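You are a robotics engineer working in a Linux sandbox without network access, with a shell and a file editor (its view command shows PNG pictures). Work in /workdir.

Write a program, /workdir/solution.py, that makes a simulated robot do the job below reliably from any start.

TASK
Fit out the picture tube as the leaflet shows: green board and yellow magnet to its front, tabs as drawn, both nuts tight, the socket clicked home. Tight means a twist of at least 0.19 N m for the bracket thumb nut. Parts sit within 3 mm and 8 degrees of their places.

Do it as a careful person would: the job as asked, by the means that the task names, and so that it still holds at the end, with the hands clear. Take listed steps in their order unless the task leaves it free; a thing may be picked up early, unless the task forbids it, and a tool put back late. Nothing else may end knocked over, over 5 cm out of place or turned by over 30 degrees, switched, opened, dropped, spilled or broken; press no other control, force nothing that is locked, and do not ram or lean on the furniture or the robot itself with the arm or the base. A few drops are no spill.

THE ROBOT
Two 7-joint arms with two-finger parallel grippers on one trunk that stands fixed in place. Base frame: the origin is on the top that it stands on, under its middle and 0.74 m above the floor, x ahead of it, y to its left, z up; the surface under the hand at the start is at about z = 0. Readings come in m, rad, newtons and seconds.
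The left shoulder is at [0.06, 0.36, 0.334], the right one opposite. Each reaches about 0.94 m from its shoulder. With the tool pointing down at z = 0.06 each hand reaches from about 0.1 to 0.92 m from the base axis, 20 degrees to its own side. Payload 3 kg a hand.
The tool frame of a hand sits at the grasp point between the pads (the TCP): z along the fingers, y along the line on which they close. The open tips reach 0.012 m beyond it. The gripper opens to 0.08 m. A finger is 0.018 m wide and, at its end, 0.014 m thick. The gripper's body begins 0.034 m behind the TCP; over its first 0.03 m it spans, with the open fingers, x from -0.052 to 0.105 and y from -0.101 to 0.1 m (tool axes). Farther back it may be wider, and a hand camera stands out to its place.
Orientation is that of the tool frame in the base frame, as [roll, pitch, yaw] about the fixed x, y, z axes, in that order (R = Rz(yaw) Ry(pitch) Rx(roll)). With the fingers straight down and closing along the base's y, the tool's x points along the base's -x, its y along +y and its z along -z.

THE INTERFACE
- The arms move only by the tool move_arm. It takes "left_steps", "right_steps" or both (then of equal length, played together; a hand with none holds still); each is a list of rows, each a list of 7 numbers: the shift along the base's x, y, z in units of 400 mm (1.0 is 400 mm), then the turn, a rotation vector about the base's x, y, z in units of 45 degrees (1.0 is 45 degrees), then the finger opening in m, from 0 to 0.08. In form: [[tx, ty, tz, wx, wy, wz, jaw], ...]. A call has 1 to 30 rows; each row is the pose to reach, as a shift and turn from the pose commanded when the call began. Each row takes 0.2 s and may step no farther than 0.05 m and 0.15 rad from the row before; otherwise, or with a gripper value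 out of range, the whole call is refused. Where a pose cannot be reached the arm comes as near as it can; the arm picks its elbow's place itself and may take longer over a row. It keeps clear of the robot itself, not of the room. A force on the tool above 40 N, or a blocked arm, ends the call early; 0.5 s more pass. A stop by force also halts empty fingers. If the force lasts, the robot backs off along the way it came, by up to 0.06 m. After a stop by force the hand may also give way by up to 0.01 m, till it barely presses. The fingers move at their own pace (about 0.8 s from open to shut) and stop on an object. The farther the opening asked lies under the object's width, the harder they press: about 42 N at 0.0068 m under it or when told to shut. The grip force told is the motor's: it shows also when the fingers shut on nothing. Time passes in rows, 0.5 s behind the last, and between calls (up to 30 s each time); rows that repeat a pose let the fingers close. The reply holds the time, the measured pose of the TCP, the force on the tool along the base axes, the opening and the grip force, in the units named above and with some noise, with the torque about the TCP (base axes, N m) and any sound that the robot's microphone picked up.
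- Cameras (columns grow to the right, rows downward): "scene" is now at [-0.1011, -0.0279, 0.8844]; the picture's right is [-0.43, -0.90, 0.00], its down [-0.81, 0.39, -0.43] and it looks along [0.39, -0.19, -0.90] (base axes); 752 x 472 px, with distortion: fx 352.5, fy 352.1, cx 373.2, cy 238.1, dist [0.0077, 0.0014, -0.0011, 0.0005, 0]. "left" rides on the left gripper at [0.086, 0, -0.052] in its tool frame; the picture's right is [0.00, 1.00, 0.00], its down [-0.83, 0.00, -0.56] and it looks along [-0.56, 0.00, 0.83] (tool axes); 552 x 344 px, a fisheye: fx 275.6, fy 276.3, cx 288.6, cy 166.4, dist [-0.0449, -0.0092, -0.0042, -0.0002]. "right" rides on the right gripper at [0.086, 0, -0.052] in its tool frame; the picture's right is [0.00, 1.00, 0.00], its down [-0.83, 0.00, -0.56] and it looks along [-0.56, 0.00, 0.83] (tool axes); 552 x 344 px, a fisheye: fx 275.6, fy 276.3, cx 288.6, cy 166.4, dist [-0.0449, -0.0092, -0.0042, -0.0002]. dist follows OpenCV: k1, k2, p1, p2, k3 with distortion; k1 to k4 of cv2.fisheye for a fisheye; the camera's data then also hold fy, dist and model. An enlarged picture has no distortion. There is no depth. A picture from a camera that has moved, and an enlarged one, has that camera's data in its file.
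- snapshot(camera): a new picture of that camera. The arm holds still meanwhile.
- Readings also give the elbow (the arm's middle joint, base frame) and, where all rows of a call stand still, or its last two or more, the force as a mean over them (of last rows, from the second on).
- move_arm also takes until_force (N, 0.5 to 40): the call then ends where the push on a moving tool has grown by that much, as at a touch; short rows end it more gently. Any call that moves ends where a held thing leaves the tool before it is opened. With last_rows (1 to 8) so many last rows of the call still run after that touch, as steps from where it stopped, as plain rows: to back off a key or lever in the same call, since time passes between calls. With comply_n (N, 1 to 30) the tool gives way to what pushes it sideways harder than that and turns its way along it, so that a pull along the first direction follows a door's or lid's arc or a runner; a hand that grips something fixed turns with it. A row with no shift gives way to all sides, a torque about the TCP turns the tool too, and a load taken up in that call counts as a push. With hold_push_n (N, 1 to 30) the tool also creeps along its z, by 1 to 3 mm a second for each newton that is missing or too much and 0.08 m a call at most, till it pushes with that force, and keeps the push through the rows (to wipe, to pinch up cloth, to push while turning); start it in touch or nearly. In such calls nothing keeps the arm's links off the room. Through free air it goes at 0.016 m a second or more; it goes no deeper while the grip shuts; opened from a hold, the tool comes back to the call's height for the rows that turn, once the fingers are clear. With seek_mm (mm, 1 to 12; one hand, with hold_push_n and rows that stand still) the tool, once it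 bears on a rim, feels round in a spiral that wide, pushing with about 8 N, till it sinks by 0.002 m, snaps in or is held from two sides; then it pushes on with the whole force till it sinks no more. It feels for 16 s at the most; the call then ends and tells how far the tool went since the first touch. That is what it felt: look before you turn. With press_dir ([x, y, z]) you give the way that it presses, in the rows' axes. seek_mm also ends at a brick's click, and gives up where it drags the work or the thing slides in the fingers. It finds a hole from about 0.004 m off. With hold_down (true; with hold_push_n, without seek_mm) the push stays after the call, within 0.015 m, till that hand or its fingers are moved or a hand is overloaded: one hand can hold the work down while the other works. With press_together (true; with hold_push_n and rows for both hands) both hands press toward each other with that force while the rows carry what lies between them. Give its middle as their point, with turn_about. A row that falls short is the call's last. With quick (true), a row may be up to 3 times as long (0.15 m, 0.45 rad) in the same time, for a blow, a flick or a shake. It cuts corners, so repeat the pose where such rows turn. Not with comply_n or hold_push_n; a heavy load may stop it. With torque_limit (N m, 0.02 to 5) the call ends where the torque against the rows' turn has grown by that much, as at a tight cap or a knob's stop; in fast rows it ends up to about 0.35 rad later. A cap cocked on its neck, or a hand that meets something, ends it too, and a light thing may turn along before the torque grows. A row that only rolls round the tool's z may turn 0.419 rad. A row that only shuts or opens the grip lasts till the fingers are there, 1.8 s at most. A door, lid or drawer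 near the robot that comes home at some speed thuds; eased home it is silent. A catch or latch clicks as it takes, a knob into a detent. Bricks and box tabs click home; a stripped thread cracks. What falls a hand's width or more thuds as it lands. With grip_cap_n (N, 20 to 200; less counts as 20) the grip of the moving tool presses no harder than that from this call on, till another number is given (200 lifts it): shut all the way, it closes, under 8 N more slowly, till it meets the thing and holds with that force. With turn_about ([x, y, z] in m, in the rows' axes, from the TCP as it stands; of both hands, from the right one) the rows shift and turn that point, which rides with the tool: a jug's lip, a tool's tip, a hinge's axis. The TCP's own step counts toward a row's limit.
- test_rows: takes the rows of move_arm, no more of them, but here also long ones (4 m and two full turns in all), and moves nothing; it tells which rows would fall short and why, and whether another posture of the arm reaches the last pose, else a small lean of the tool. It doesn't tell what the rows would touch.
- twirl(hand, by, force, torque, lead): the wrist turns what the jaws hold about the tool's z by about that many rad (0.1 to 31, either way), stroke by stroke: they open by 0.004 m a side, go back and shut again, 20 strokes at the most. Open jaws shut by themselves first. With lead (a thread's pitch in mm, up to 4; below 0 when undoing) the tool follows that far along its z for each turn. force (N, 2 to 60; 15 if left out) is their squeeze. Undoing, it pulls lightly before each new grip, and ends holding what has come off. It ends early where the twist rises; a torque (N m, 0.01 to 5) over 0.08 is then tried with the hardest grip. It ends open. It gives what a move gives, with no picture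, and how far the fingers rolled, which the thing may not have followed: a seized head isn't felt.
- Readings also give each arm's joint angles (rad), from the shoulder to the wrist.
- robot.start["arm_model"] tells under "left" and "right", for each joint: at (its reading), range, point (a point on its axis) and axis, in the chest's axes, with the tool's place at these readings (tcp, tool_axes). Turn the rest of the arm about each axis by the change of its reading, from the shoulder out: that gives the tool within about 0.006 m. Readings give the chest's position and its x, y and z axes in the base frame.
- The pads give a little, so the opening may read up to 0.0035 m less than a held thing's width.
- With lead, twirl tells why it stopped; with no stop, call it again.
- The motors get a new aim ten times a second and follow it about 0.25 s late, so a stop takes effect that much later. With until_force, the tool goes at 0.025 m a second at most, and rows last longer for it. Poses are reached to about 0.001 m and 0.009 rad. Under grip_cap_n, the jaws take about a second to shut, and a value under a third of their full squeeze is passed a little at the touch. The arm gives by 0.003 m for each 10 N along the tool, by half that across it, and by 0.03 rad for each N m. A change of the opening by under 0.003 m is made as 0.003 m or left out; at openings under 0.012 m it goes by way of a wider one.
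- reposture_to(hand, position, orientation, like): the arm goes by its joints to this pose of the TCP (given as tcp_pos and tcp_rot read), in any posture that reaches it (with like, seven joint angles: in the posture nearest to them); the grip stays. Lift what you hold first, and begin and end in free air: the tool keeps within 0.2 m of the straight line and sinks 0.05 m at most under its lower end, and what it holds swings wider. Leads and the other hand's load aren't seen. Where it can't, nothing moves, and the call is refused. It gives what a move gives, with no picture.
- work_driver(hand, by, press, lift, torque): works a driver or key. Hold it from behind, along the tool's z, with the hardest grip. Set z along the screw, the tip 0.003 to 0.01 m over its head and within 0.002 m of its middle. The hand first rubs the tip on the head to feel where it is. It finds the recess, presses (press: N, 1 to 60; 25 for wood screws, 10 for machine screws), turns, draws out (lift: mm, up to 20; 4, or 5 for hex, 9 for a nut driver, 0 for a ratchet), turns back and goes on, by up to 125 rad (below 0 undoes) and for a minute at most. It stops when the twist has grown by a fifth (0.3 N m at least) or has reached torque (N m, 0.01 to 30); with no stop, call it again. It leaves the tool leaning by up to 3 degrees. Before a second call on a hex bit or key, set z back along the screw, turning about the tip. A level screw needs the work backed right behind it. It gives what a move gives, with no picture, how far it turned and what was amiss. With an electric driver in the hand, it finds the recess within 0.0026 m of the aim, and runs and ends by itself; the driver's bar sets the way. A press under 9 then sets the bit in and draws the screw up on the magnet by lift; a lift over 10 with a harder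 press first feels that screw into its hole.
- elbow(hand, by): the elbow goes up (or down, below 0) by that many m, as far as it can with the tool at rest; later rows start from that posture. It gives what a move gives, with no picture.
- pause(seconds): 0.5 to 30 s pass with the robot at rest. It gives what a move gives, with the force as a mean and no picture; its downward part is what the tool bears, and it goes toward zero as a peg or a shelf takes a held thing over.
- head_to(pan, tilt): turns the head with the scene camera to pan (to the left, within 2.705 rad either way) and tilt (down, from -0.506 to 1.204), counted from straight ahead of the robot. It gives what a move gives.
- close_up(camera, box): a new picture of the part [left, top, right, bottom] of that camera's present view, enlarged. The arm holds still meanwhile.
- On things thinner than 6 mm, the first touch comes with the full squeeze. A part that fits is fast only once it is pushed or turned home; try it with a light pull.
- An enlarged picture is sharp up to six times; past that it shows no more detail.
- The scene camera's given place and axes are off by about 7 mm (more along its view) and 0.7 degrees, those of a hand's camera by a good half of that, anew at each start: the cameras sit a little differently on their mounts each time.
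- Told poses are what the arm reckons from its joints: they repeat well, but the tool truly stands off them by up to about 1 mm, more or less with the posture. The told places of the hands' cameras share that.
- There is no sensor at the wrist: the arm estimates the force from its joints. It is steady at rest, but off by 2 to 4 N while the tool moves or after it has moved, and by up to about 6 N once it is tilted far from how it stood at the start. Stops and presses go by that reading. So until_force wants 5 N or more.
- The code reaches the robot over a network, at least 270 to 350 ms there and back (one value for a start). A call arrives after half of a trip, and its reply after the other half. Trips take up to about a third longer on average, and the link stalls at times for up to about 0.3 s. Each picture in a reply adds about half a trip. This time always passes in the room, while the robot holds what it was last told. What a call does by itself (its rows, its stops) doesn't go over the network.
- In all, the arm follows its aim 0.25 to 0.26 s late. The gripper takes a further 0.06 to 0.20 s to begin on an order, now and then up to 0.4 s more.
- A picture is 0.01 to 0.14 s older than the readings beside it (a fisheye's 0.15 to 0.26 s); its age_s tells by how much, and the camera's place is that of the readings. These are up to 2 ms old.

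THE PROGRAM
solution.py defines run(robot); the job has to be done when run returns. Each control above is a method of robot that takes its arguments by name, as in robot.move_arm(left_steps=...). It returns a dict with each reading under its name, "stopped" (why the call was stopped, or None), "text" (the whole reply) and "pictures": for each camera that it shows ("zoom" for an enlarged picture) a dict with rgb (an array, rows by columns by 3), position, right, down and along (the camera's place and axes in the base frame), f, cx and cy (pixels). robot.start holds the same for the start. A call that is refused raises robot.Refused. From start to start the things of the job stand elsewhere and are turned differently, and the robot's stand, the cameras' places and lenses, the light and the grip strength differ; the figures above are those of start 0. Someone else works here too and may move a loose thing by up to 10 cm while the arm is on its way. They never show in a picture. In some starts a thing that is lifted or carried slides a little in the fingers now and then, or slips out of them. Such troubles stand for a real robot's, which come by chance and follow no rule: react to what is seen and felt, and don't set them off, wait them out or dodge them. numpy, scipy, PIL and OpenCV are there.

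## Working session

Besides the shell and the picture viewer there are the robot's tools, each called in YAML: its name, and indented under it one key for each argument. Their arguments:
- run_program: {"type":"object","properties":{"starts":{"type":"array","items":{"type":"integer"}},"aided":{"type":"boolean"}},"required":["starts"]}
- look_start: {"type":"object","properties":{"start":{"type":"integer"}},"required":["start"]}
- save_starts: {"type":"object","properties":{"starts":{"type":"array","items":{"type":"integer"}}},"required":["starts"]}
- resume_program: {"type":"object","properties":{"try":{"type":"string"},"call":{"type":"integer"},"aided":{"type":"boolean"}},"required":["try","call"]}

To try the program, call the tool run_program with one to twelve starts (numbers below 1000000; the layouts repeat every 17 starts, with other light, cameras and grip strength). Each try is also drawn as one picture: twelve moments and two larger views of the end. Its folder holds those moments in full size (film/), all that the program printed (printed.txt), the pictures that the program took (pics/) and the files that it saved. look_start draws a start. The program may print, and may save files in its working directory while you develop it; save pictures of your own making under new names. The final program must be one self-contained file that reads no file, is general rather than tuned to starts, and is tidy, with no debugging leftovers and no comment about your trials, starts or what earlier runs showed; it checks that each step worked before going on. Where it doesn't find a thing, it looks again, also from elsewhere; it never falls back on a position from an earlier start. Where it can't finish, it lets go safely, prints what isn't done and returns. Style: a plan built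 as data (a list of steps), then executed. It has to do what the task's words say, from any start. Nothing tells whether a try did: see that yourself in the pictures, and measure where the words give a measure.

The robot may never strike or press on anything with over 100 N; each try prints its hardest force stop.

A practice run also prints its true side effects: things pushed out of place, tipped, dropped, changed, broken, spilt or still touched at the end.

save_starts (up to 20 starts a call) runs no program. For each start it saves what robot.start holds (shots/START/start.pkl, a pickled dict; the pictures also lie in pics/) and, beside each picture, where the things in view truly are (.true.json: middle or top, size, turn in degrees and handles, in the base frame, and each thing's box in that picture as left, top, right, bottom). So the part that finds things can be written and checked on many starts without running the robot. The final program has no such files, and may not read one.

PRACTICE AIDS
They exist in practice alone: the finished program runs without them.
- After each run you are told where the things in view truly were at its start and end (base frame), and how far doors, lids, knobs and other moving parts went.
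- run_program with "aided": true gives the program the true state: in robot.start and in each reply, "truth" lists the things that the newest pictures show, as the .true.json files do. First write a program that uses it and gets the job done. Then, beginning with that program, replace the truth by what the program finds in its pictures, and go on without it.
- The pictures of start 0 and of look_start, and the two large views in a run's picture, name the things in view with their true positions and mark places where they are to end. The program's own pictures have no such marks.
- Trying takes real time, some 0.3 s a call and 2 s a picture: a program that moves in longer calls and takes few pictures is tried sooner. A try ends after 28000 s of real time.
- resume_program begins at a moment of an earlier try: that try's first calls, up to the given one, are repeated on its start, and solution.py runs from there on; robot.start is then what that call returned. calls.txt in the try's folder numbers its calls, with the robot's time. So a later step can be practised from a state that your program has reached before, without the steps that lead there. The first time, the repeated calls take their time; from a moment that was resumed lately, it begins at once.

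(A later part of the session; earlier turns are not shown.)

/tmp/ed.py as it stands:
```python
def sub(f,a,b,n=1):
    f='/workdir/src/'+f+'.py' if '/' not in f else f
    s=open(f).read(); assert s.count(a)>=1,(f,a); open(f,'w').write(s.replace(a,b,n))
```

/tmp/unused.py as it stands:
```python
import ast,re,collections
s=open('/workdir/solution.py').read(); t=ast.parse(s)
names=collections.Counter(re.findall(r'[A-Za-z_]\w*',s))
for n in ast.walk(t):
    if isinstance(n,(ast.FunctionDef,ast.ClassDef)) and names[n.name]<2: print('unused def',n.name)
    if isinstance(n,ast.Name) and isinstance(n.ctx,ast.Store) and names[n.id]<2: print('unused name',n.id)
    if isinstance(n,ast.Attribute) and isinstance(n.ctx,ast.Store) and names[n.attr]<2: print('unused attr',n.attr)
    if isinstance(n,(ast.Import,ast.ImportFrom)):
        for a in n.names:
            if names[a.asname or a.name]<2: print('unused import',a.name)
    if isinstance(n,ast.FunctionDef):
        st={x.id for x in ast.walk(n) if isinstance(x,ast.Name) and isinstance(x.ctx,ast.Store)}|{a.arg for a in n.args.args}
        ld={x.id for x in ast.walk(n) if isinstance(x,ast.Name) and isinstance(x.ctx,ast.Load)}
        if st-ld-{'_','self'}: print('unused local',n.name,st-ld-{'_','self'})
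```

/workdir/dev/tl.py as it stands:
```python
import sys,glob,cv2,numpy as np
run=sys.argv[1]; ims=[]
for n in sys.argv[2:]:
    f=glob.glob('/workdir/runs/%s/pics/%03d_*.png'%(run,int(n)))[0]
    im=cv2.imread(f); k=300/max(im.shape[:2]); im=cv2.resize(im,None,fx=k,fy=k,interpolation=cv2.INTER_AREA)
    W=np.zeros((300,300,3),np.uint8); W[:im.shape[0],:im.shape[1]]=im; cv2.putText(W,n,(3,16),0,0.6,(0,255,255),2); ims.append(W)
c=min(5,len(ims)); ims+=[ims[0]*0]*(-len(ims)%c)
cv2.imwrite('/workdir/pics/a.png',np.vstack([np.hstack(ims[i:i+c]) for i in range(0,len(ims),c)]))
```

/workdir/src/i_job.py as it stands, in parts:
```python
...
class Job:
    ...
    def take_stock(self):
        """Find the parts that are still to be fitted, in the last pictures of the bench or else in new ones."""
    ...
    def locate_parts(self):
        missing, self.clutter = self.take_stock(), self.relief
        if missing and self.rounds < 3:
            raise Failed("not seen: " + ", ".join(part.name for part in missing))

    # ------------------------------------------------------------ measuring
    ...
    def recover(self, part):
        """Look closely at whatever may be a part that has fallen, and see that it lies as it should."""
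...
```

```bash
cd /workdir; python3 - <<'E'
exec(open('/tmp/ed.py').read())
sub('i_job','''            self.take_stock()
        if part in self.lost or not any(t.part is part for t in self.things):
            self.recover(part)
''','''            if part in self.take_stock() or part in self.lost:
                self.recover(part)
''')
E
sed -n '/def fetch/,/lay_anew/p' src/i_job.py; awk 'length>120' src/*.py; python3 /tmp/unused.py; dev/mk.sh; rm -rf /tmp/src_080; cp -r src /tmp/src_080; cp solution.py /tmp/sol_080.py
```

```text
    def fetch(self, seat):
        """Take a part in a grip that can fit it, if need be after moving it to a better place; gives its goal."""
        part, moved = seat.part, False
        if not any(t.part is part for t in self.things or []):
            if part in self.take_stock() or part in self.lost:
                self.recover(part)
        for thing in [t for t in self.things if t.part is part is BRACKET and t.T[2, 3] == 0 and self.rest is not None]:
            self.lay_anew(thing)                            # on the bench, too little of its end gets between the pads
unused local _tr {'k'}
unused def __str__
unused def __getattr__
unused attr shots
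```

```bash
cd /workdir; python3 /tmp/unused.py; grep -c "SABOTAGE\|pickle" solution.py; wc -l solution.py
```

```text
unused def __str__
0
2094 solution.py
```

run_program:
  starts: [3000,3001,3002,3003,3004,3005,3006,3007,3008,3009,3010,3011]

```text
start 3000: the program ran to its end; ended at 1299 s after 587 calls; force stops 0; side effects: none; picture: runs/080_start3000/film.png
truly, at the start (base frame, m): rubber cushion ring middle [0.338, -0.161, 0.004], turned -13.0 degrees; deflection yoke middle [0.072, -0.215, 0.016], turned -34.0 degrees; yoke bracket middle [0.312, -0.474, 0.017], turned -1.0 degrees; red centring ring middle [0.228, -0.206, 0.004], turned -96.0 degrees; blue centring ring middle [0.421, -0.283, 0.004], turned 166.0 degrees; focus magnet middle [0.098, -0.059, 0.007], turned -147.0 degrees; ion trap middle [0.253, -0.066, 0.005], turned -100.0 degrees; bracket thumb nut middle [0.153, -0.421, 0.007], turned 22.0 degrees; bracket thumb nut middle [0.19, -0.543, 0.007], turned -175.0 degrees; neck socket middle [0.427, -0.525, 0.009], turned -84.0 degrees; picture tube leaflet middle [0.584, -0.304, 0.133], turned -96.0 degrees; bracket rest middle [0.312, -0.474, 0.007], turned -91.0 degrees; tall glass tube middle [0.229, -0.648, 0.053], turned -90.0 degrees; picture tube middle [0.257, -0.35, 0.086], turned -90.0 degrees; black metal tube middle [0.229, -0.698, 0.036], turned -90.0 degrees; yellow coil can middle [0.177, -0.648, 0.037], turned -90.0 degrees
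truly, at the end (base frame, m): rubber cushion ring middle [0.257, -0.35, 0.072], turned -79.0 degrees; deflection yoke middle [0.256, -0.35, 0.092], turned -90.0 degrees; yoke bracket middle [0.256, -0.349, 0.111], turned 90.0 degrees; red centring ring middle [0.252, -0.345, 0.117], turned -139.0 degrees; blue centring ring middle [0.252, -0.355, 0.125], turned -42.0 degrees; focus magnet middle [0.256, -0.35, 0.136], turned -119.0 degrees; ion trap middle [0.251, -0.35, 0.148], turned -90.0 degrees; bracket thumb nut middle [0.257, -0.284, 0.12], turned 49.0 degrees; bracket thumb nut middle [0.257, -0.416, 0.12], turned 66.0 degrees; neck socket middle [0.257, -0.35, 0.173], turned 45.0 degrees; picture tube middle [0.257, -0.35, 0.086], turned -90.0 degrees; brown channel strip middle [0.324, 0.4, 0.039], turned -90.0 degrees; turret leaflet middle [0.564, 0.28, 0.133], turned -90.0 degrees; green channel strip middle [0.324, 0.44, 0.039], turned -90.0 degrees; bracket rest middle [0.312, -0.474, 0.007], turned -91.0 degrees; red channel strip middle [0.274, 0.4, 0.039], turned -90.0 degrees
fit the right bracket thumb nut: the hand met something beside the bracket thumb nut
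fit the blue centring ring: the blue centring ring isn't where it was
The picture tube is fitted out.

start 3001: the program ran to its end; ended at 1071 s after 497 calls; force stops 1, the hardest at 40 N; side effects: none; picture: runs/080_start3001/film.png
truly, at the start (base frame, m): rubber cushion ring middle [0.117, -0.044, 0.004], turned 128.0 degrees; deflection yoke middle [0.272, -0.212, 0.016], turned 73.0 degrees; yoke bracket middle [0.35, -0.484, 0.017], turned 13.0 degrees; red centring ring middle [0.375, -0.24, 0.004], turned 98.0 degrees; blue centring ring middle [0.183, -0.198, 0.004], turned 128.0 degrees; focus magnet middle [0.261, -0.136, 0.007], turned -96.0 degrees; ion trap middle [0.355, -0.16, 0.005], turned 87.0 degrees; bracket thumb nut middle [0.205, -0.553, 0.007], turned -107.0 degrees; bracket thumb nut middle [0.257, -0.571, 0.007], turned -87.0 degrees; neck socket middle [0.236, -0.5, 0.009], turned 95.0 degrees; bracket rest middle [0.35, -0.484, 0.007], turned -77.0 degrees; tall glass tube middle [0.229, -0.648, 0.053], turned -90.0 degrees; picture tube middle [0.257, -0.35, 0.086], turned -90.0 degrees; black metal tube middle [0.229, -0.698, 0.036], turned -90.0 degrees; yellow coil can middle [0.177, -0.648, 0.037], turned -90.0 degrees; picture tube leaflet middle [0.588, -0.283, 0.133], turned -88.0 degrees
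truly, at the end (base frame, m): deflection yoke middle [0.258, -0.35, 0.092], turned -91.0 degrees; yoke bracket middle [0.257, -0.351, 0.111], turned 88.0 degrees; red centring ring middle [0.253, -0.346, 0.117], turned -140.0 degrees; blue centring ring middle [0.253, -0.356, 0.125], turned -44.0 degrees; focus magnet middle [0.258, -0.351, 0.136], turned -128.0 degrees; ion trap middle [0.253, -0.35, 0.148], turned -92.0 degrees; bracket thumb nut middle [0.26, -0.285, 0.12], turned -173.0 degrees; bracket thumb nut middle [0.256, -0.417, 0.12], turned -149.0 degrees; neck socket middle [0.258, -0.351, 0.173], turned 133.0 degrees; picture tube middle [0.258, -0.351, 0.086], turned -92.0 degrees; brown channel strip middle [0.324, 0.4, 0.039], turned -90.0 degrees; turret leaflet middle [0.564, 0.28, 0.133], turned -90.0 degrees; green channel strip middle [0.324, 0.44, 0.039], turned -90.0 degrees; red channel strip middle [0.274, 0.4, 0.039], turned -90.0 degrees; bracket rest middle [0.35, -0.484, 0.007], turned -77.0 degrees; white channel strip middle [0.274, 0.44, 0.039], turned -90.0 degrees
The picture tube is fitted out.

start 3002: the program ran to its end; ended at 1044 s after 476 calls; force stops 0; side effects: none; picture: runs/080_start3002/film.png
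truly, at the start (base frame, m): rubber cushion ring middle [0.458, -0.392, 0.004], turned 89.0 degrees; deflection yoke middle [0.232, -0.263, 0.016], turned 98.0 degrees; yoke bracket middle [0.253, -0.542, 0.017], turned 0.0 degrees; red centring ring middle [0.42, -0.058, 0.004], turned 151.0 degrees; blue centring ring middle [0.433, -0.224, 0.004], turned -9.0 degrees; focus magnet middle [0.297, -0.183, 0.007], turned -110.0 degrees; ion trap middle [0.382, -0.409, 0.005], turned 113.0 degrees; bracket thumb nut middle [0.13, -0.484, 0.007], turned 13.0 degrees; bracket thumb nut middle [0.248, -0.624, 0.007], turned -88.0 degrees; neck socket middle [0.413, -0.577, 0.009], turned 100.0 degrees; detent star middle [0.32, 0.01, 0.006], turned -90.0 degrees; picture tube leaflet middle [0.61, -0.44, 0.133], turned -92.0 degrees; picture tube middle [0.257, -0.4, 0.086], turned -90.0 degrees; turret leaflet middle [0.564, 0.23, 0.133], turned -90.0 degrees; bracket rest middle [0.253, -0.542, 0.007], turned -90.0 degrees; tall glass tube middle [0.229, -0.698, 0.053], turned -90.0 degrees
truly, at the end (base frame, m): rubber cushion ring middle [0.257, -0.4, 0.072], turned -102.0 degrees; deflection yoke middle [0.256, -0.4, 0.092], turned -90.0 degrees; yoke bracket middle [0.256, -0.399, 0.111], turned -91.0 degrees; red centring ring middle [0.253, -0.395, 0.117], turned -139.0 degrees; blue centring ring middle [0.252, -0.406, 0.125], turned -41.0 degrees; focus magnet middle [0.256, -0.4, 0.136], turned -140.0 degrees; ion trap middle [0.252, -0.4, 0.148], turned -91.0 degrees; bracket thumb nut middle [0.257, -0.334, 0.12], turned 68.0 degrees; bracket thumb nut middle [0.256, -0.466, 0.12], turned -152.0 degrees; neck socket middle [0.257, -0.4, 0.173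], turned -49.0 degrees; picture tube middle [0.257, -0.4, 0.086], turned -91.0 degrees; green channel strip middle [0.324, 0.39, 0.039], turned -90.0 degrees; brown channel strip middle [0.324, 0.35, 0.039], turned -90.0 degrees; bracket rest middle [0.253, -0.542, 0.007], turned -90.0 degrees; white channel strip middle [0.274, 0.39, 0.039], turned -90.0 degrees; red channel strip middle [0.274, 0.35, 0.039], turned -90.0 degrees
The picture tube is fitted out.

start 3003: the program ran to its end; ended at 978 s after 461 calls; force stops 0; side effects: none; picture: runs/080_start3003/film.png
truly, at the start (base frame, m): rubber cushion ring middle [0.157, -0.099, 0.004], turned 14.0 degrees; deflection yoke middle [0.397, -0.2, 0.016], turned 121.0 degrees; yoke bracket middle [0.249, -0.482, 0.017], turned -4.0 degrees; red centring ring middle [0.405, -0.385, 0.004], turned 57.0 degrees; blue centring ring middle [0.417, -0.097, 0.004], turned 31.0 degrees; focus magnet middle [0.275, -0.047, 0.007], turned -100.0 degrees; ion trap middle [0.186, -0.036, 0.005], turned -62.0 degrees; bracket thumb nut middle [0.167, -0.555, 0.007], turned -102.0 degrees; bracket thumb nut middle [0.238, -0.57, 0.007], turned -74.0 degrees; neck socket middle [0.379, -0.446, 0.009], turned -141.0 degrees; tube shield middle [0.073, -0.698, 0.043], turned -90.0 degrees; miniature tube middle [0.125, -0.698, 0.035], turned -90.0 degrees; tube shield middle [0.125, -0.648, 0.043], turned -90.0 degrees; fluted knob middle [0.021, -0.698, 0.025], turned -90.0 degrees; red metal tube middle [0.177, -0.698, 0.036], turned -90.0 degrees; miniature tube middle [0.073, -0.648, 0.035], turned -90.0 degrees
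truly, at the end (base frame, m): deflection yoke middle [0.256, -0.35, 0.092], turned -89.0 degrees; yoke bracket middle [0.256, -0.349, 0.111], turned 90.0 degrees; red centring ring middle [0.253, -0.344, 0.117], turned -137.0 degrees; blue centring ring middle [0.252, -0.354, 0.125], turned -42.0 degrees; focus magnet middle [0.257, -0.349, 0.136], turned 168.0 degrees; ion trap middle [0.252, -0.349, 0.148], turned -90.0 degrees; bracket thumb nut middle [0.256, -0.284, 0.12], turned -169.0 degrees; bracket thumb nut middle [0.257, -0.416, 0.12], turned -138.0 degrees; neck socket middle [0.257, -0.35, 0.173], turned -44.0 degrees; picture tube middle [0.257, -0.35, 0.086], turned -90.0 degrees; brown channel strip middle [0.324, 0.4, 0.039], turned -90.0 degrees; turret leaflet middle [0.564, 0.28, 0.133], turned -90.0 degrees; bracket rest middle [0.249, -0.482, 0.007], turned -94.0 degrees; green channel strip middle [0.324, 0.44, 0.039], turned -90.0 degrees; red channel strip middle [0.274, 0.4, 0.039], turned -90.0 degrees; white channel strip middle [0.274, 0.44, 0.039], turned -90.0 degrees
The picture tube is fitted out.

start 3004: the program ran to its end; ended at 874 s after 353 calls; force stops 0; side effects: none; picture: runs/080_start3004/film.png
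truly, at the start (base frame, m): rubber cushion ring middle [0.402, -0.352, 0.004], turned 114.0 degrees; deflection yoke middle [0.132, -0.493, 0.016], turned 146.0 degrees; yoke bracket middle [0.275, -0.472, 0.017], turned 3.0 degrees; red centring ring middle [0.4, -0.195, 0.004], turned 91.0 degrees; blue centring ring middle [0.05, -0.19, 0.004], turned -170.0 degrees; focus magnet middle [0.276, -0.097, 0.007], turned -62.0 degrees; ion trap middle [0.295, -0.177, 0.005], turned 54.0 degrees; bracket thumb nut middle [0.221, -0.571, 0.007], turned -97.0 degrees; bracket thumb nut middle [0.415, -0.474, 0.007], turned 105.0 degrees; neck socket middle [0.302, -0.573, 0.009], turned -59.0 degrees; tube shield middle [0.073, -0.698, 0.043], turned -90.0 degrees; miniature tube middle [0.125, -0.698, 0.035], turned -90.0 degrees; tube shield middle [0.125, -0.648, 0.043], turned -90.0 degrees; fluted knob middle [0.021, -0.698, 0.025], turned -90.0 degrees; red metal tube middle [0.177, -0.698, 0.036], turned -90.0 degrees; miniature tube middle [0.073, -0.648, 0.035], turned -90.0 degrees
truly, at the end (base frame, m): rubber cushion ring middle [0.26, -0.367, 0.072], turned 8.0 degrees; deflection yoke middle [0.259, -0.368, 0.092], turned -89.0 degrees; yoke bracket middle [0.26, -0.366, 0.111], turned 92.0 degrees; red centring ring middle [0.4, -0.195, 0.004], turned 91.0 degrees; blue centring ring middle [0.05, -0.19, 0.004], turned -170.0 degrees; focus magnet middle [0.276, -0.097, 0.007], turned -62.0 degrees; ion trap middle [0.295, -0.177, 0.005], turned 54.0 degrees; bracket thumb nut middle [0.262, -0.433, 0.126], turned -103.0 degrees; neck socket middle [0.302, -0.573, 0.009], turned -59.0 degrees; chassis leaflet middle [0.413, -0.915, 0.133],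 turned -90.0 degrees; receiver chassis middle [0.11, -0.915, 0.054], turned -90.0 degrees; brown channel strip middle [0.324, 0.4, 0.039], turned -90.0 degrees; turret leaflet middle [0.564, 0.28, 0.133], turned -90.0 degrees; green channel strip middle [0.324, 0.44, 0.039], turned -90.0 degrees; red channel strip middle [0.274, 0.4, 0.039], turned -90.0 degrees; white channel strip middle [0.274, 0.44, 0.039], turned -90.0 degrees
fit the deflection yoke: stopped (right hand): the held thing left the tool; the commanded pose is now the measured one
fit the left bracket thumb nut: the bracket thumb nut isn't in the hand
fit the left bracket thumb nut: the bracket thumb nut isn't in the hand
fit the right bracket thumb nut: the arm can't take the bracket thumb nut
fit the right bracket thumb nut: the arm can't take the bracket thumb nut
fit the right bracket thumb nut: the arm can't take the bracket thumb nut
fit the right bracket thumb nut: the arm can't take the bracket thumb nut
fit the right bracket thumb nut: the arm can't take the bracket thumb nut
fit the right bracket thumb nut: the arm can't take the bracket thumb nut
fit the right bracket thumb nut: the arm can't take the bracket thumb nut
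fit the right bracket thumb nut: the arm can't take the bracket thumb nut
Not done: fit the right bracket thumb nut; tighten the left bracket thumb nut; tighten the right bracket thumb nut; fit the red centring ring; fit the blue centring ring; fit the focus magnet; fit the ion trap; fit the neck socket; take the hand clear

start 3005: the program ran to its end; ended at 1059 s after 480 calls; force stops 0; side effects: none; picture: runs/080_start3005/film.png
truly, at the start (base frame, m): rubber cushion ring middle [0.024, -0.182, 0.004], turned 174.0 degrees; deflection yoke middle [0.313, -0.298, 0.016], turned 14.0 degrees; yoke bracket middle [0.199, -0.578, 0.017], turned -9.0 degrees; red centring ring middle [0.386, -0.441, 0.004], turned -131.0 degrees; blue centring ring middle [0.298, -0.125, 0.004], turned 169.0 degrees; focus magnet middle [0.141, -0.26, 0.007], turned -115.0 degrees; ion trap middle [0.431, -0.35, 0.005], turned 65.0 degrees; bracket thumb nut middle [0.152, -0.672, 0.007], turned 74.0 degrees; bracket thumb nut middle [0.386, -0.647, 0.007], turned -81.0 degrees; neck socket middle [0.447, -0.512, 0.009], turned 156.0 degrees; picture tube leaflet middle [0.597, -0.497, 0.133], turned -96.0 degrees; picture tube middle [0.257, -0.45, 0.086], turned -90.0 degrees; turret leaflet middle [0.564, 0.18, 0.133], turned -90.0 degrees; bracket rest middle [0.199, -0.578, 0.007], turned -99.0 degrees; tall glass tube middle [0.229, -0.748, 0.053], turned -90.0 degrees; yellow coil can middle [0.177, -0.748, 0.037], turned -90.0 degrees
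truly, at the end (base frame, m): deflection yoke middle [0.257, -0.45, 0.092], turned -91.0 degrees; yoke bracket middle [0.257, -0.451, 0.111], turned 89.0 degrees; red centring ring middle [0.252, -0.445, 0.117], turned -138.0 degrees; blue centring ring middle [0.253, -0.455, 0.125], turned -43.0 degrees; focus magnet middle [0.257, -0.45, 0.136], turned -144.0 degrees; ion trap middle [0.251, -0.45, 0.148], turned -90.0 degrees; bracket thumb nut middle [0.258, -0.384, 0.12], turned -26.0 degrees; bracket thumb nut middle [0.257, -0.516, 0.12], turned 144.0 degrees; neck socket middle [0.257, -0.45, 0.173], turned -89.0 degrees; picture tube middle [0.257, -0.45, 0.086], turned -90.0 degrees; green channel strip middle [0.324, 0.34, 0.039], turned -90.0 degrees; bracket rest middle [0.199, -0.578, 0.007], turned -99.0 degrees; brown channel strip middle [0.324, 0.3, 0.039], turned -90.0 degrees; white channel strip middle [0.274, 0.34, 0.039], turned -90.0 degrees; red channel strip middle [0.274, 0.3, 0.039], turned -90.0 degrees; teal channel strip middle [0.224, 0.34, 0.039], turned -90.0 degrees
The picture tube is fitted out.

start 3006: the program ran to its end; ended at 1114 s after 527 calls; force stops 0; side effects: none; picture: runs/080_start3006/film.png
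truly, at the start (base frame, m): rubber cushion ring middle [0.32, -0.191, 0.004], turned -84.0 degrees; deflection yoke middle [0.127, -0.498, 0.016], turned -137.0 degrees; yoke bracket middle [0.264, -0.482, 0.017], turned 4.0 degrees; red centring ring middle [0.401, -0.335, 0.004], turned 107.0 degrees; blue centring ring middle [0.239, -0.03, 0.004], turned 87.0 degrees; focus magnet middle [0.24, -0.173, 0.007], turned 122.0 degrees; ion trap middle [0.404, -0.216, 0.005], turned -153.0 degrees; bracket thumb nut middle [0.226, -0.541, 0.007], turned 167.0 degrees; bracket thumb nut middle [0.379, -0.485, 0.007], turned -116.0 degrees; neck socket middle [0.294, -0.592, 0.009], turned -66.0 degrees; tube shield middle [0.073, -0.698, 0.043], turned -90.0 degrees; miniature tube middle [0.125, -0.698, 0.035], turned -90.0 degrees; tube shield middle [0.125, -0.648, 0.043], turned -90.0 degrees; fluted knob middle [0.021, -0.698, 0.025], turned -90.0 degrees; red metal tube middle [0.177, -0.698, 0.036], turned -90.0 degrees; miniature tube middle [0.073, -0.648, 0.035], turned -90.0 degrees
truly, at the end (base frame, m): rubber cushion ring middle [0.257, -0.35, 0.072], turned -151.0 degrees; deflection yoke middle [0.256, -0.35, 0.092], turned -90.0 degrees; yoke bracket middle [0.256, -0.349, 0.111], turned 90.0 degrees; red centring ring middle [0.253, -0.345, 0.117], turned -139.0 degrees; blue centring ring middle [0.252, -0.356, 0.125], turned -43.0 degrees; focus magnet middle [0.256, -0.351, 0.136], turned 69.0 degrees; ion trap middle [0.252, -0.35, 0.148], turned -90.0 degrees; bracket thumb nut middle [0.257, -0.284, 0.12], turned 102.0 degrees; bracket thumb nut middle [0.257, -0.416, 0.12], turned -51.0 degrees; neck socket middle [0.257, -0.35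, 0.173], turned -90.0 degrees; picture tube middle [0.257, -0.35, 0.086], turned -90.0 degrees; brown channel strip middle [0.324, 0.4, 0.039], turned -90.0 degrees; turret leaflet middle [0.564, 0.28, 0.133], turned -90.0 degrees; bracket rest middle [0.264, -0.482, 0.007], turned -86.0 degrees; green channel strip middle [0.324, 0.44, 0.039], turned -90.0 degrees; red channel strip middle [0.274, 0.4, 0.039], turned -90.0 degrees
fit the blue centring ring: the blue centring ring isn't in the hand
The picture tube is fitted out.

start 3007: the program ran to its end; ended at 1666 s after 790 calls; force stops 0; side effects: none; picture: runs/080_start3007/film.png
truly, at the start (base frame, m): rubber cushion ring middle [0.294, -0.23, 0.004], turned 54.0 degrees; deflection yoke middle [0.266, -0.306, 0.016], turned -91.0 degrees; yoke bracket middle [0.224, -0.584, 0.017], turned 7.0 degrees; red centring ring middle [0.306, -0.137, 0.004], turned -54.0 degrees; blue centring ring middle [0.366, -0.227, 0.004], turned 73.0 degrees; focus magnet middle [0.166, -0.137, 0.007], turned -115.0 degrees; ion trap middle [0.353, -0.296, 0.005], turned 81.0 degrees; bracket thumb nut middle [0.336, -0.581, 0.007], turned -172.0 degrees; bracket thumb nut middle [0.174, -0.661, 0.007], turned -92.0 degrees; neck socket middle [0.391, -0.546, 0.009], turned -86.0 degrees; turret leaflet middle [0.564, 0.18, 0.133], turned -90.0 degrees; picture tube middle [0.257, -0.45, 0.086], turned -90.0 degrees; picture tube leaflet middle [0.568, -0.399, 0.133], turned -103.0 degrees; bracket rest middle [0.224, -0.584, 0.007], turned -83.0 degrees; detent star middle [0.32, -0.04, 0.006], turned -90.0 degrees; retaining plate middle [0.31, 0.045, 0.007], turned -90.0 degrees
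truly, at the end (base frame, m): deflection yoke middle [0.256, -0.451, 0.092], turned -90.0 degrees; yoke bracket middle [0.257, -0.451, 0.111], turned 90.0 degrees; red centring ring middle [0.252, -0.445, 0.117], turned -141.0 degrees; blue centring ring middle [0.253, -0.456, 0.125], turned -42.0 degrees; focus magnet middle [0.257, -0.45, 0.136], turned -143.0 degrees; ion trap middle [0.585, -0.02, 0.008], turned -109.0 degrees; bracket thumb nut middle [0.256, -0.516, 0.12], turned -124.0 degrees; bracket thumb nut middle [0.257, -0.384, 0.12], turned 169.0 degrees; neck socket middle [0.391, -0.546, 0.009], turned -86.0 degrees; black metal tube middle [0.229, -0.798, 0.036], turned -90.0 degrees; tall glass tube middle [0.229, -0.748, 0.053], turned -90.0 degrees; red metal tube middle [0.177, -0.798, 0.036], turned -90.0 degrees; miniature tube middle [0.125, -0.798, 0.035], turned -90.0 degrees; yellow coil can middle [0.177, -0.748, 0.037], turned -90.0 degrees; tube shield middle [0.125, -0.748, 0.043], turned -90.0 degrees; chassis leaflet middle [0.414, -1.015, 0.133], turned -90.0 degrees
fit the deflection yoke: the deflection yoke isn't where it was
fit the left bracket thumb nut: the bracket thumb nut isn't in the hand
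fit the focus magnet: stopped (right hand): the held thing left the tool; the commanded pose is now the measured one
fit the ion trap: stopped (right hand): the held thing left the tool; the commanded pose is now the measured one
fit the ion trap: the ion trap wasn't seen
fit the ion trap: the ion trap wasn't seen
fit the ion trap: the ion trap wasn't seen
fit the ion trap: the ion trap wasn't seen
fit the ion trap: the ion trap wasn't seen
fit the ion trap: the ion trap wasn't seen
fit the ion trap: the ion trap wasn't seen
Not done: fit the ion trap; fit the neck socket; take the hand clear

start 3008: the program ran to its end; ended at 980 s after 468 calls; force stops 0; side effects: none; picture: runs/080_start3008/film.png
truly, at the start (base frame, m): rubber cushion ring middle [0.211, -0.224, 0.004], turned 96.0 degrees; deflection yoke middle [0.341, -0.207, 0.016], turned -11.0 degrees; yoke bracket middle [0.238, -0.492, 0.017], turned 1.0 degrees; red centring ring middle [0.087, -0.011, 0.004], turned -76.0 degrees; blue centring ring middle [0.137, -0.194, 0.004], turned 114.0 degrees; focus magnet middle [0.249, -0.037, 0.007], turned -99.0 degrees; ion trap middle [0.33, -0.124, 0.005], turned -153.0 degrees; bracket thumb nut middle [0.22, -0.572, 0.007], turned -60.0 degrees; bracket thumb nut middle [0.379, -0.442, 0.007], turned -87.0 degrees; neck socket middle [0.375, -0.579, 0.009], turned -58.0 degrees; picture tube leaflet middle [0.585, -0.355, 0.133], turned -92.0 degrees; tall glass tube middle [0.229, -0.648, 0.053], turned -90.0 degrees; black metal tube middle [0.229, -0.698, 0.036], turned -90.0 degrees; bracket rest middle [0.238, -0.492, 0.007], turned -89.0 degrees; yellow coil can middle [0.177, -0.648, 0.037], turned -90.0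 degrees; picture tube middle [0.257, -0.35, 0.086], turned -90.0 degrees
truly, at the end (base frame, m): deflection yoke middle [0.256, -0.351, 0.092], turned -91.0 degrees; yoke bracket middle [0.257, -0.349, 0.111], turned 88.0 degrees; red centring ring middle [0.252, -0.345, 0.117], turned -140.0 degrees; blue centring ring middle [0.253, -0.355, 0.125], turned -43.0 degrees; focus magnet middle [0.257, -0.35, 0.136], turned -110.0 degrees; ion trap middle [0.251, -0.349, 0.148], turned -92.0 degrees; bracket thumb nut middle [0.256, -0.416, 0.12], turned 168.0 degrees; bracket thumb nut middle [0.258, -0.284, 0.12], turned -87.0 degrees; neck socket middle [0.257, -0.35, 0.173], turned 179.0 degrees; picture tube middle [0.257, -0.35, 0.086], turned -91.0 degrees; brown channel strip middle [0.324, 0.4, 0.039], turned -90.0 degrees; turret leaflet middle [0.564, 0.28, 0.133], turned -90.0 degrees; green channel strip middle [0.324, 0.44, 0.039], turned -90.0 degrees; bracket rest middle [0.238, -0.492, 0.007], turned -89.0 degrees; red channel strip middle [0.274, 0.4, 0.039], turned -90.0 degrees; white channel strip middle [0.274, 0.44, 0.039], turned -90.0 degrees
The picture tube is fitted out.

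start 3009: the program ran to its end; ended at 1050 s after 474 calls; force stops 0; side effects: none; picture: runs/080_start3009/film.png
truly, at the start (base frame, m): rubber cushion ring middle [0.406, -0.335, 0.004], turned 113.0 degrees; deflection yoke middle [0.171, -0.202, 0.016], turned -148.0 degrees; yoke bracket middle [0.315, -0.539, 0.017], turned 4.0 degrees; red centring ring middle [0.4, -0.429, 0.004], turned -141.0 degrees; blue centring ring middle [0.391, -0.087, 0.004], turned -178.0 degrees; focus magnet middle [0.29, -0.191, 0.007], turned -97.0 degrees; ion trap middle [0.351, -0.161, 0.005], turned -19.0 degrees; bracket thumb nut middle [0.157, -0.523, 0.007], turned -157.0 degrees; bracket thumb nut middle [0.291, -0.635, 0.007], turned -96.0 degrees; neck socket middle [0.364, -0.63, 0.009], turned -165.0 degrees; bracket rest middle [0.315, -0.539, 0.007], turned -86.0 degrees; picture tube middle [0.257, -0.4, 0.086], turned -90.0 degrees; picture tube leaflet middle [0.595, -0.362, 0.133], turned -99.0 degrees; tall glass tube middle [0.229, -0.698, 0.053], turned -90.0 degrees; turret leaflet middle [0.564, 0.23, 0.133], turned -90.0 degrees; detent star middle [0.32, 0.01, 0.006], turned -90.0 degrees
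truly, at the end (base frame, m): rubber cushion ring middle [0.257, -0.401, 0.072], turned -14.0 degrees; deflection yoke middle [0.256, -0.4, 0.092], turned -92.0 degrees; yoke bracket middle [0.257, -0.4, 0.111], turned -91.0 degrees; red centring ring middle [0.253, -0.395, 0.117], turned -139.0 degrees; blue centring ring middle [0.252, -0.406, 0.125], turned -43.0 degrees; focus magnet middle [0.257, -0.4, 0.136], turned -168.0 degrees; ion trap middle [0.252, -0.4, 0.148], turned -91.0 degrees; bracket thumb nut middle [0.259, -0.334, 0.12], turned -87.0 degrees; bracket thumb nut middle [0.256, -0.466, 0.12], turned 139.0 degrees; neck socket middle [0.257, -0.4, 0.173], turned 134.0 degrees; picture tube middle [0.257, -0.4, 0.086], turned -91.0 degrees; green channel strip middle [0.324, 0.39, 0.039], turned -90.0 degrees; brown channel strip middle [0.324, 0.35, 0.039], turned -90.0 degrees; bracket rest middle [0.315, -0.539, 0.007], turned -86.0 degrees; white channel strip middle [0.274, 0.39, 0.039], turned -90.0 degrees; red channel strip middle [0.274, 0.35, 0.039], turned -90.0 degrees
The picture tube is fitted out.

start 3010: the program ran to its end; ended at 1036 s after 497 calls; force stops 0; side effects: none; picture: runs/080_start3010/film.png
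truly, at the start (base frame, m): rubber cushion ring middle [0.097, -0.021, 0.004], turned -6.0 degrees; deflection yoke middle [0.066, -0.154, 0.016], turned -62.0 degrees; yoke bracket middle [0.271, -0.389, 0.017], turned -8.0 degrees; red centring ring middle [0.344, -0.07, 0.004], turned 168.0 degrees; blue centring ring middle [0.155, -0.15, 0.004], turned -177.0 degrees; focus magnet middle [0.214, -0.097, 0.007], turned -96.0 degrees; ion trap middle [0.288, 0.028, 0.005], turned -23.0 degrees; bracket thumb nut middle [0.179, -0.461, 0.007], turned -74.0 degrees; bracket thumb nut middle [0.286, -0.461, 0.007], turned -102.0 degrees; neck socket middle [0.378, -0.471, 0.009], turned -89.0 degrees; receiver chassis middle [0.11, -0.815, 0.054], turned -90.0 degrees; picture tube leaflet middle [0.55, -0.211, 0.133], turned -101.0 degrees; red metal tube middle [0.177, -0.598, 0.036], turned -90.0 degrees; black metal tube middle [0.229, -0.598, 0.036], turned -90.0 degrees; chassis leaflet middle [0.414, -0.815, 0.133], turned -90.0 degrees; miniature tube middle [0.125, -0.598, 0.035], turned -90.0 degrees
truly, at the end (base frame, m): deflection yoke middle [0.256, -0.249, 0.092], turned -91.0 degrees; yoke bracket middle [0.257, -0.25, 0.111], turned 90.0 degrees; red centring ring middle [0.252, -0.244, 0.117], turned -138.0 degrees; blue centring ring middle [0.253, -0.254, 0.125], turned -43.0 degrees; focus magnet middle [0.257, -0.25, 0.136], turned -127.0 degrees; ion trap middle [0.252, -0.249, 0.148], turned -90.0 degrees; bracket thumb nut middle [0.257, -0.183, 0.12], turned -59.0 degrees; bracket thumb nut middle [0.257, -0.315, 0.12], turned -150.0 degrees; neck socket middle [0.257, -0.249, 0.173], turned 90.0 degrees; picture tube middle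 [0.257, -0.249, 0.086], turned -90.0 degrees; turret leaflet middle [0.564, 0.38, 0.133], turned -90.0 degrees; bracket rest middle [0.271, -0.388, 0.007], turned -98.0 degrees; brown channel strip middle [0.324, 0.5, 0.039], turned -90.0 degrees; picture tube leaflet middle [0.55, -0.211, 0.133], turned -101.0 degrees; turret drum middle [0.27, 0.38, 0.081], turned -90.0 degrees; red channel strip middle [0.274, 0.5, 0.039], turned -90.0 degrees
The picture tube is fitted out.

start 3011: the program ran to its end; ended at 1092 s after 496 calls; force stops 0; side effects: none; picture: runs/080_start3011/film.png
truly, at the start (base frame, m): rubber cushion ring middle [0.378, -0.391, 0.004], turned -2.0 degrees; deflection yoke middle [0.328, -0.3, 0.016], turned -166.0 degrees; yoke bracket middle [0.229, -0.592, 0.017], turned 1.0 degrees; red centring ring middle [0.274, -0.22, 0.004], turned 91.0 degrees; blue centring ring middle [0.333, -0.135, 0.004], turned 161.0 degrees; focus magnet middle [0.178, -0.274, 0.007], turned -73.0 degrees; ion trap middle [0.354, -0.478, 0.005], turned 49.0 degrees; bracket thumb nut middle [0.367, -0.535, 0.007], turned -90.0 degrees; neck socket middle [0.398, -0.674, 0.009], turned -108.0 degrees; picture tube leaflet middle [0.559, -0.512, 0.133], turned -94.0 degrees; turret leaflet middle [0.564, 0.18, 0.133], turned -90.0 degrees; detent star middle [0.32, -0.04, 0.006], turned -90.0 degrees; picture tube middle [0.257, -0.45, 0.086], turned -90.0 degrees; retaining plate middle [0.31, 0.045, 0.007], turned -90.0 degrees; bracket rest middle [0.229, -0.592, 0.007], turned -89.0 degrees; channel knob middle [0.24, -0.055, 0.01], turned -90.0 degrees
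truly, at the end (base frame, m): rubber cushion ring middle [0.256, -0.449, 0.072], turned -126.0 degrees; deflection yoke middle [0.255, -0.449, 0.092], turned -89.0 degrees; yoke bracket middle [0.257, -0.45, 0.111], turned 91.0 degrees; red centring ring middle [0.252, -0.444, 0.117], turned -136.0 degrees; blue centring ring middle [0.252, -0.455, 0.125], turned -41.0 degrees; focus magnet middle [0.256, -0.45, 0.136], turned -122.0 degrees; ion trap middle [0.25, -0.449, 0.148], turned -90.0 degrees; bracket thumb nut middle [0.257, -0.515, 0.12], turned 86.0 degrees; bracket thumb nut middle [0.255, -0.383, 0.12], turned -88.0 degrees; neck socket middle [0.256, -0.449, 0.173], turned 46.0 degrees; picture tube middle [0.256, -0.449, 0.086], turned -89.0 degrees; green channel strip middle [0.324, 0.34, 0.039], turned -90.0 degrees; bracket rest middle [0.229, -0.592, 0.007], turned -89.0 degrees; brown channel strip middle [0.324, 0.3, 0.039], turned -90.0 degrees; white channel strip middle [0.274, 0.34, 0.039], turned -90.0 degrees; red channel strip middle [0.274, 0.3, 0.039], turned -90.0 degrees
The picture tube is fitted out.
```

```bash
cd /workdir; ls runs/080_start3004 runs/080_start3004/film; head -3 runs/080_start3004/calls.txt | cut -c1-300; wc runs/080_start3004/calls.txt
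```

```text
runs/080_start3004:
calls.txt
film
film.png
pics
printed.txt
solution.py

runs/080_start3004/film:
00_0s.png
01_22s.png
02_64s.png
03_122s.png
04_159s.png
05_203s.png
06_270s.png
07_352s.png
08_438s.png
09_558s.png
10_711s.png
11_874s.png
1 3.3 s move_arm
2 6.4 s reposture_to
3 6.7 s snapshot
 353 1412 7789 runs/080_start3004/calls.txt
```

View /workdir/runs/080_start3004/film.png

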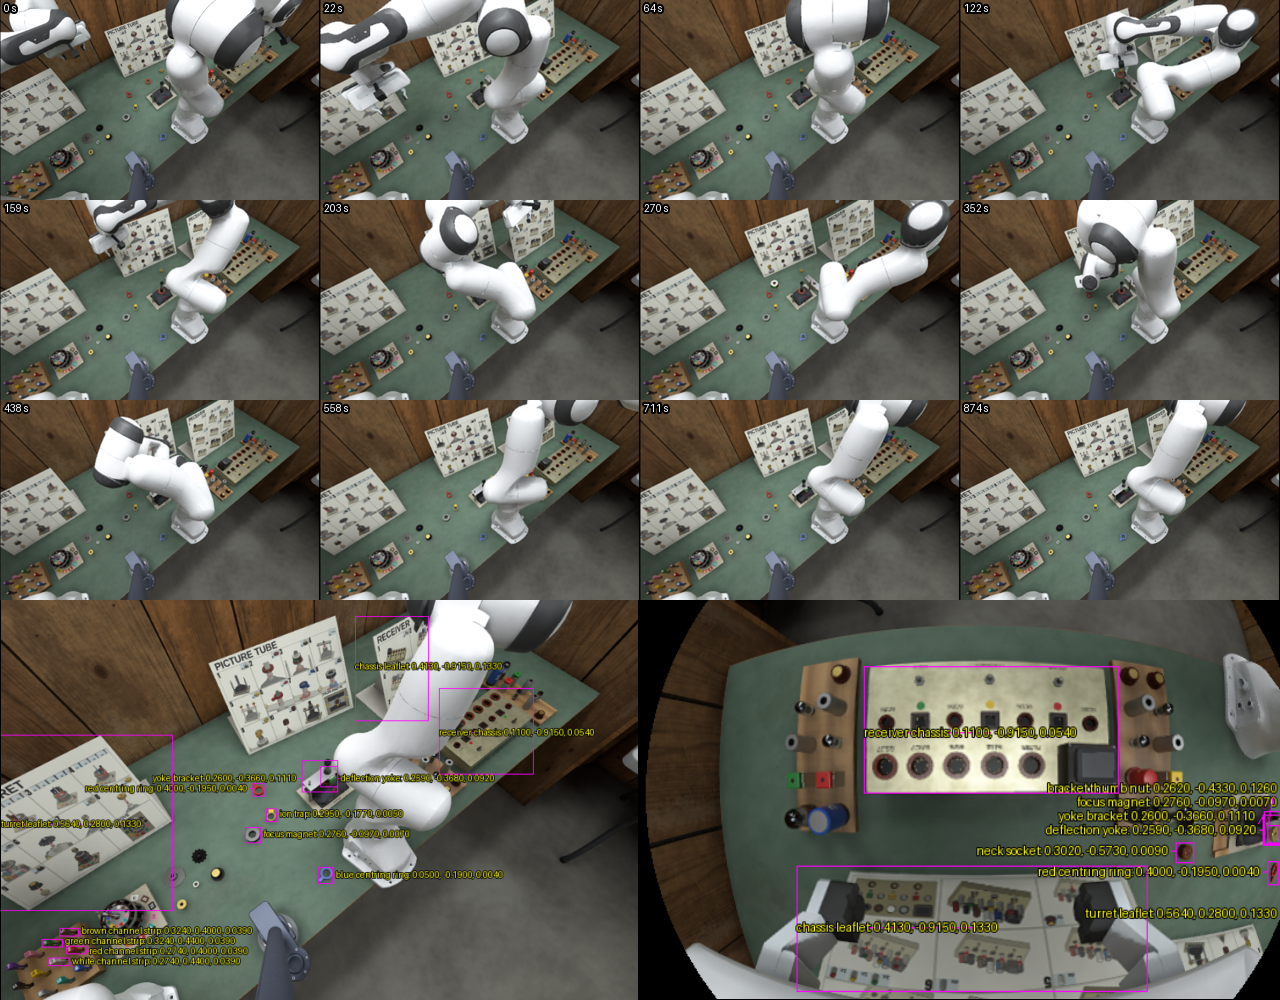

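```bash
cd /workdir; ls runs/080_start3004/pics/*.png | sed 's/.*\///' | tr '\n' ' ' | tail -c 900; echo; sed -n '250,353p' runs/080_start3004/calls.txt | awk '{printf "%s:%s:%s ",$1,$2,substr($4,1,4)}'
```

```text
om.png 211_zoom.png 212_zoom.png 220_zoom.png 227_zoom.png 236_zoom.png 237_zoom.png 238_zoom.png 243_zoom.png 244_zoom.png 245_zoom.png 251_zoom.png 252_zoom.png 253_zoom.png 261_zoom.png 263_zoom.png 264_zoom.png 266_zoom.png 268_zoom.png 269_zoom.png 270_zoom.png 274_right.png 275_zoom.png 278_right.png 279_zoom.png 281_right.png 282_zoom.png 284_right.png 285_zoom.png 287_right.png 288_zoom.png 290_right.png 291_zoom.png 294_right.png 295_zoom.png 297_right.png 299_right.png 301_right.png 304_right.png 310_zoom.png 312_zoom.png 314_zoom.png 315_zoom.png 319_zoom.png 322_zoom.png 331_zoom.png 338_zoom.png 343_zoom.png 344_zoom.png 345_zoom.png 350_right.png 351_zoom.png 353_right.png 354_zoom.png 356_right.png 357_zoom.png 359_right.png 360_zoom.png 362_right.png 363_zoom.png 365_right.png 366_zoom.png 368_right.png 369_zoom.png 371_right.png 375_right.png 377_right.png 381_right.png 
250:506.2:repo 251:506.5:snap 252:506.9:clos 253:508.8:repo 254:509.0:snap 255:509.5:clos 256:511.1:repo 257:511.3:snap 258:511.8:clos 259:514.1:repo 260:514.4:snap 261:514.9:clos 262:520.4:repo 263:520.7:snap 264:522.5:repo 265:522.8:snap 266:525.3:repo 267:525.6:snap 268:528.3:repo 269:531.8:repo 270:532.1:snap 271:557.9:repo 272:560.2:repo 273:562.6:repo 274:564.7:repo 275:565.0:clos 276:567.4:repo 277:567.7:clos 278:571.2:repo 279:571.5:clos 280:576.5:clos 281:578.2:repo 282:579.9:repo 283:582.2:repo 284:582.5:clos 285:584.3:repo 286:586.5:repo 287:586.8:clos 288:602.4:move 289:606.4:repo 290:608.2:repo 291:610.1:repo 292:613.0:repo 293:615.3:repo 294:616.9:repo 295:617.2:clos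 296:619.8:move 297:622.4:move 298:623.8:move 299:625.0:move 300:626.7:move 301:628.3:move 302:628.6:clos 303:630.8:repo 304:632.8:repo 305:634.7:repo 306:634.9:clos 307:635.4:clos 308:635.9:clos 309:637.7:move 310:639.0:repo 311:640.9:repo 312:642.4:repo 313:642.7:snap 314:643.1:clos 315:645.0:repo 316:645.3:snap 317:645.8:clos 318:647.8:repo 319:648.1:snap 320:648.5:clos 321:650.9:repo 322:651.2:snap 323:651.6:clos 324:653.7:repo 325:654.0:snap 326:654.4:clos 327:656.1:repo 328:656.4:snap 329:656.9:clos 330:659.3:repo 331:659.6:snap 332:660.1:clos 333:665.8:repo 334:666.0:snap 335:667.9:repo 336:669.8:repo 337:670.1:snap 338:671.8:repo 339:672.0:snap 340:674.5:repo 341:676.8:repo 342:678.6:repo 343:678.9:snap 344:710.6:move 345:728.8:move 346:747.1:move 347:765.4:move 348:796.1:move 349:825.9:move 350:836.8:test 351:848.3:move 352:872.2:move 353:874.0:repo 
```

```bash
cd /workdir; python3 dev/tl.py 080_start3004 351 354 357 360 362 310 312 314 315 319 322 331 338 343 345
```

```text
(no output)
```

View /workdir/pics/a.png

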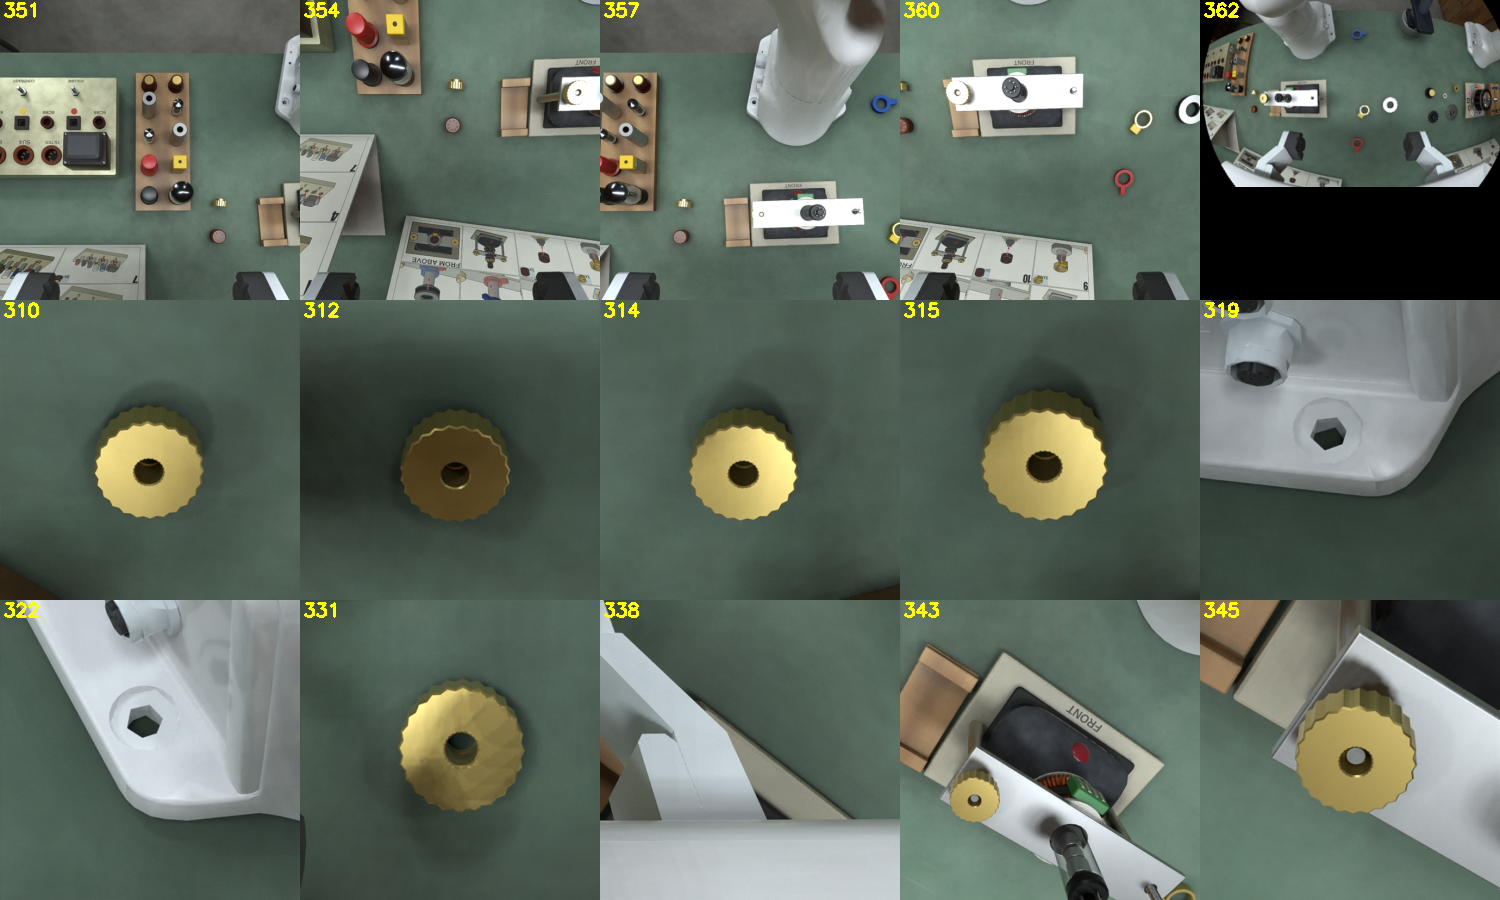

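```bash
cd /workdir; ls runs/080_start3007/pics/*.png | sed 's/.*\///; s/_zoom.png/z/; s/_right.png/R/' | tr '\n' ' ' | tail -c 1200; echo; sed -n '200,250p' runs/080_start3004/calls.txt | awk '{printf "%s:%s:%s ",$1,$2,substr($4,1,4)}'; echo;  ls runs/080_start3004/pics/*.png | sed 's/.*\///; s/_zoom.png/z/; s/_right.png/R/' | tr '\n' ' '
```

```text
121z 123R 124z 127R 128z 130R 133R 136R 139R 146z 154z 155z 156z 163z 171z 187z 188z 189z 197z 203z 215R 216z 218R 219z 221R 222z 225R 226z 228R 229z 231R 232z 234R 235z 237R 239R 241R 245R 249z 251z 253z 254z 256z 258z 262z 263z 269z 278z 279z 280z 286z 292z 300z 301z 302z 309z 311z 312z 318z 326z 331z 337z 342z 348z 353z 358z 364z 369z 375z 403z 404z 411z 419z 424z 429z 435z 440z 446z 451z 456z 461z 491z 498z 499z 500z 506z 510z 516z 517z 519z 525z 529z 542R 543z 545R 546z 548R 549z 551R 552z 555R 556z 558R 559z 561R 562z 564R 567R 569R 572R 578z 580z 582z 583z 588z 594z 595z 596z 602z 610z 624R 625z 627R 628z 630R 631z 633R 634z 636R 637z 639R 640z 642R 645R 647R 652R 655R 656z 658R 659z 661R 662z 664R 665z 667R 668z 670R 671z 673R 674z 676R 678R 680R 683R 687R 688z 690R 691z 693R 694z 696R 697z 699R 700z 702R 703z 705R 706z 708R 712R 714R 717R 720R 721z 723R 724z 727R 728z 730R 731z 733R 734z 736R 737z 739R 742R 744R 749R 752R 753z 755R 756z 758R 759z 761R 762z 764R 765z 767R 768z 770R 771z 773R 776R 778R 781R 784R 785z 787R 788z 790R 791z 793R 794z 796R 797z 799R 800z 802R 803z 805R 809R 811R 814R 818R 819z 821R 822z 824R 825z 827R 828z 830R 831z 833R 834z 836R 839R 841R 845R 
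200:439.1:move 201:440.3:move 202:444.3:repo 203:447.7:repo 204:449.3:repo 205:449.6:clos 206:450.3:clos 207:450.7:clos 208:452.1:move 209:456.5:move 210:457.7:move 211:458.9:move 212:459.2:clos 213:459.9:clos 214:460.3:clos 215:461.7:move 216:466.2:move 217:467.4:move 218:468.6:move 219:468.9:clos 220:469.7:clos 221:470.1:clos 222:471.6:move 223:475.7:move 224:477.5:move 225:478.7:move 226:479.9:move 227:481.5:move 228:483.1:move 229:483.4:clos 230:485.5:repo 231:485.8:clos 232:486.2:clos 233:486.7:clos 234:489.2:repo 235:489.5:clos 236:489.9:clos 237:490.4:clos 238:492.4:move 239:494.5:repo 240:496.2:repo 241:496.5:snap 242:497.0:clos 243:498.7:repo 244:500.4:repo 245:500.7:snap 246:501.1:clos 247:503.3:repo 248:503.6:snap 249:504.0:clos 250:506.2:repo 
000_left.png 000R 000_scene.png 004R 005z 007R 008z 011R 012z 014R 015z 017R 019z 021R 022z 025R 026z 030R 033R 036R 040R 044z 046z 051z 055z 064z 065z 066z 073z 074z 075z 082z 084z 085z 086z 099z 115R 116z 118R 119z 121R 122z 124R 125z 127R 128z 132R 133z 135R 138R 140R 143R 148z 150z 152z 153z 158z 177z 185z 186z 187z 193z 201z 210z 211z 212z 220z 227z 236z 237z 238z 243z 244z 245z 251z 252z 253z 261z 263z 264z 266z 268z 269z 270z 274R 275z 278R 279z 281R 282z 284R 285z 287R 288z 290R 291z 294R 295z 297R 299R 301R 304R 310z 312z 314z 315z 319z 322z 331z 338z 343z 344z 345z 350R 351z 353R 354z 356R 357z 359R 360z 362R 363z 365R 366z 368R 369z 371R 375R 377R 381R 
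```

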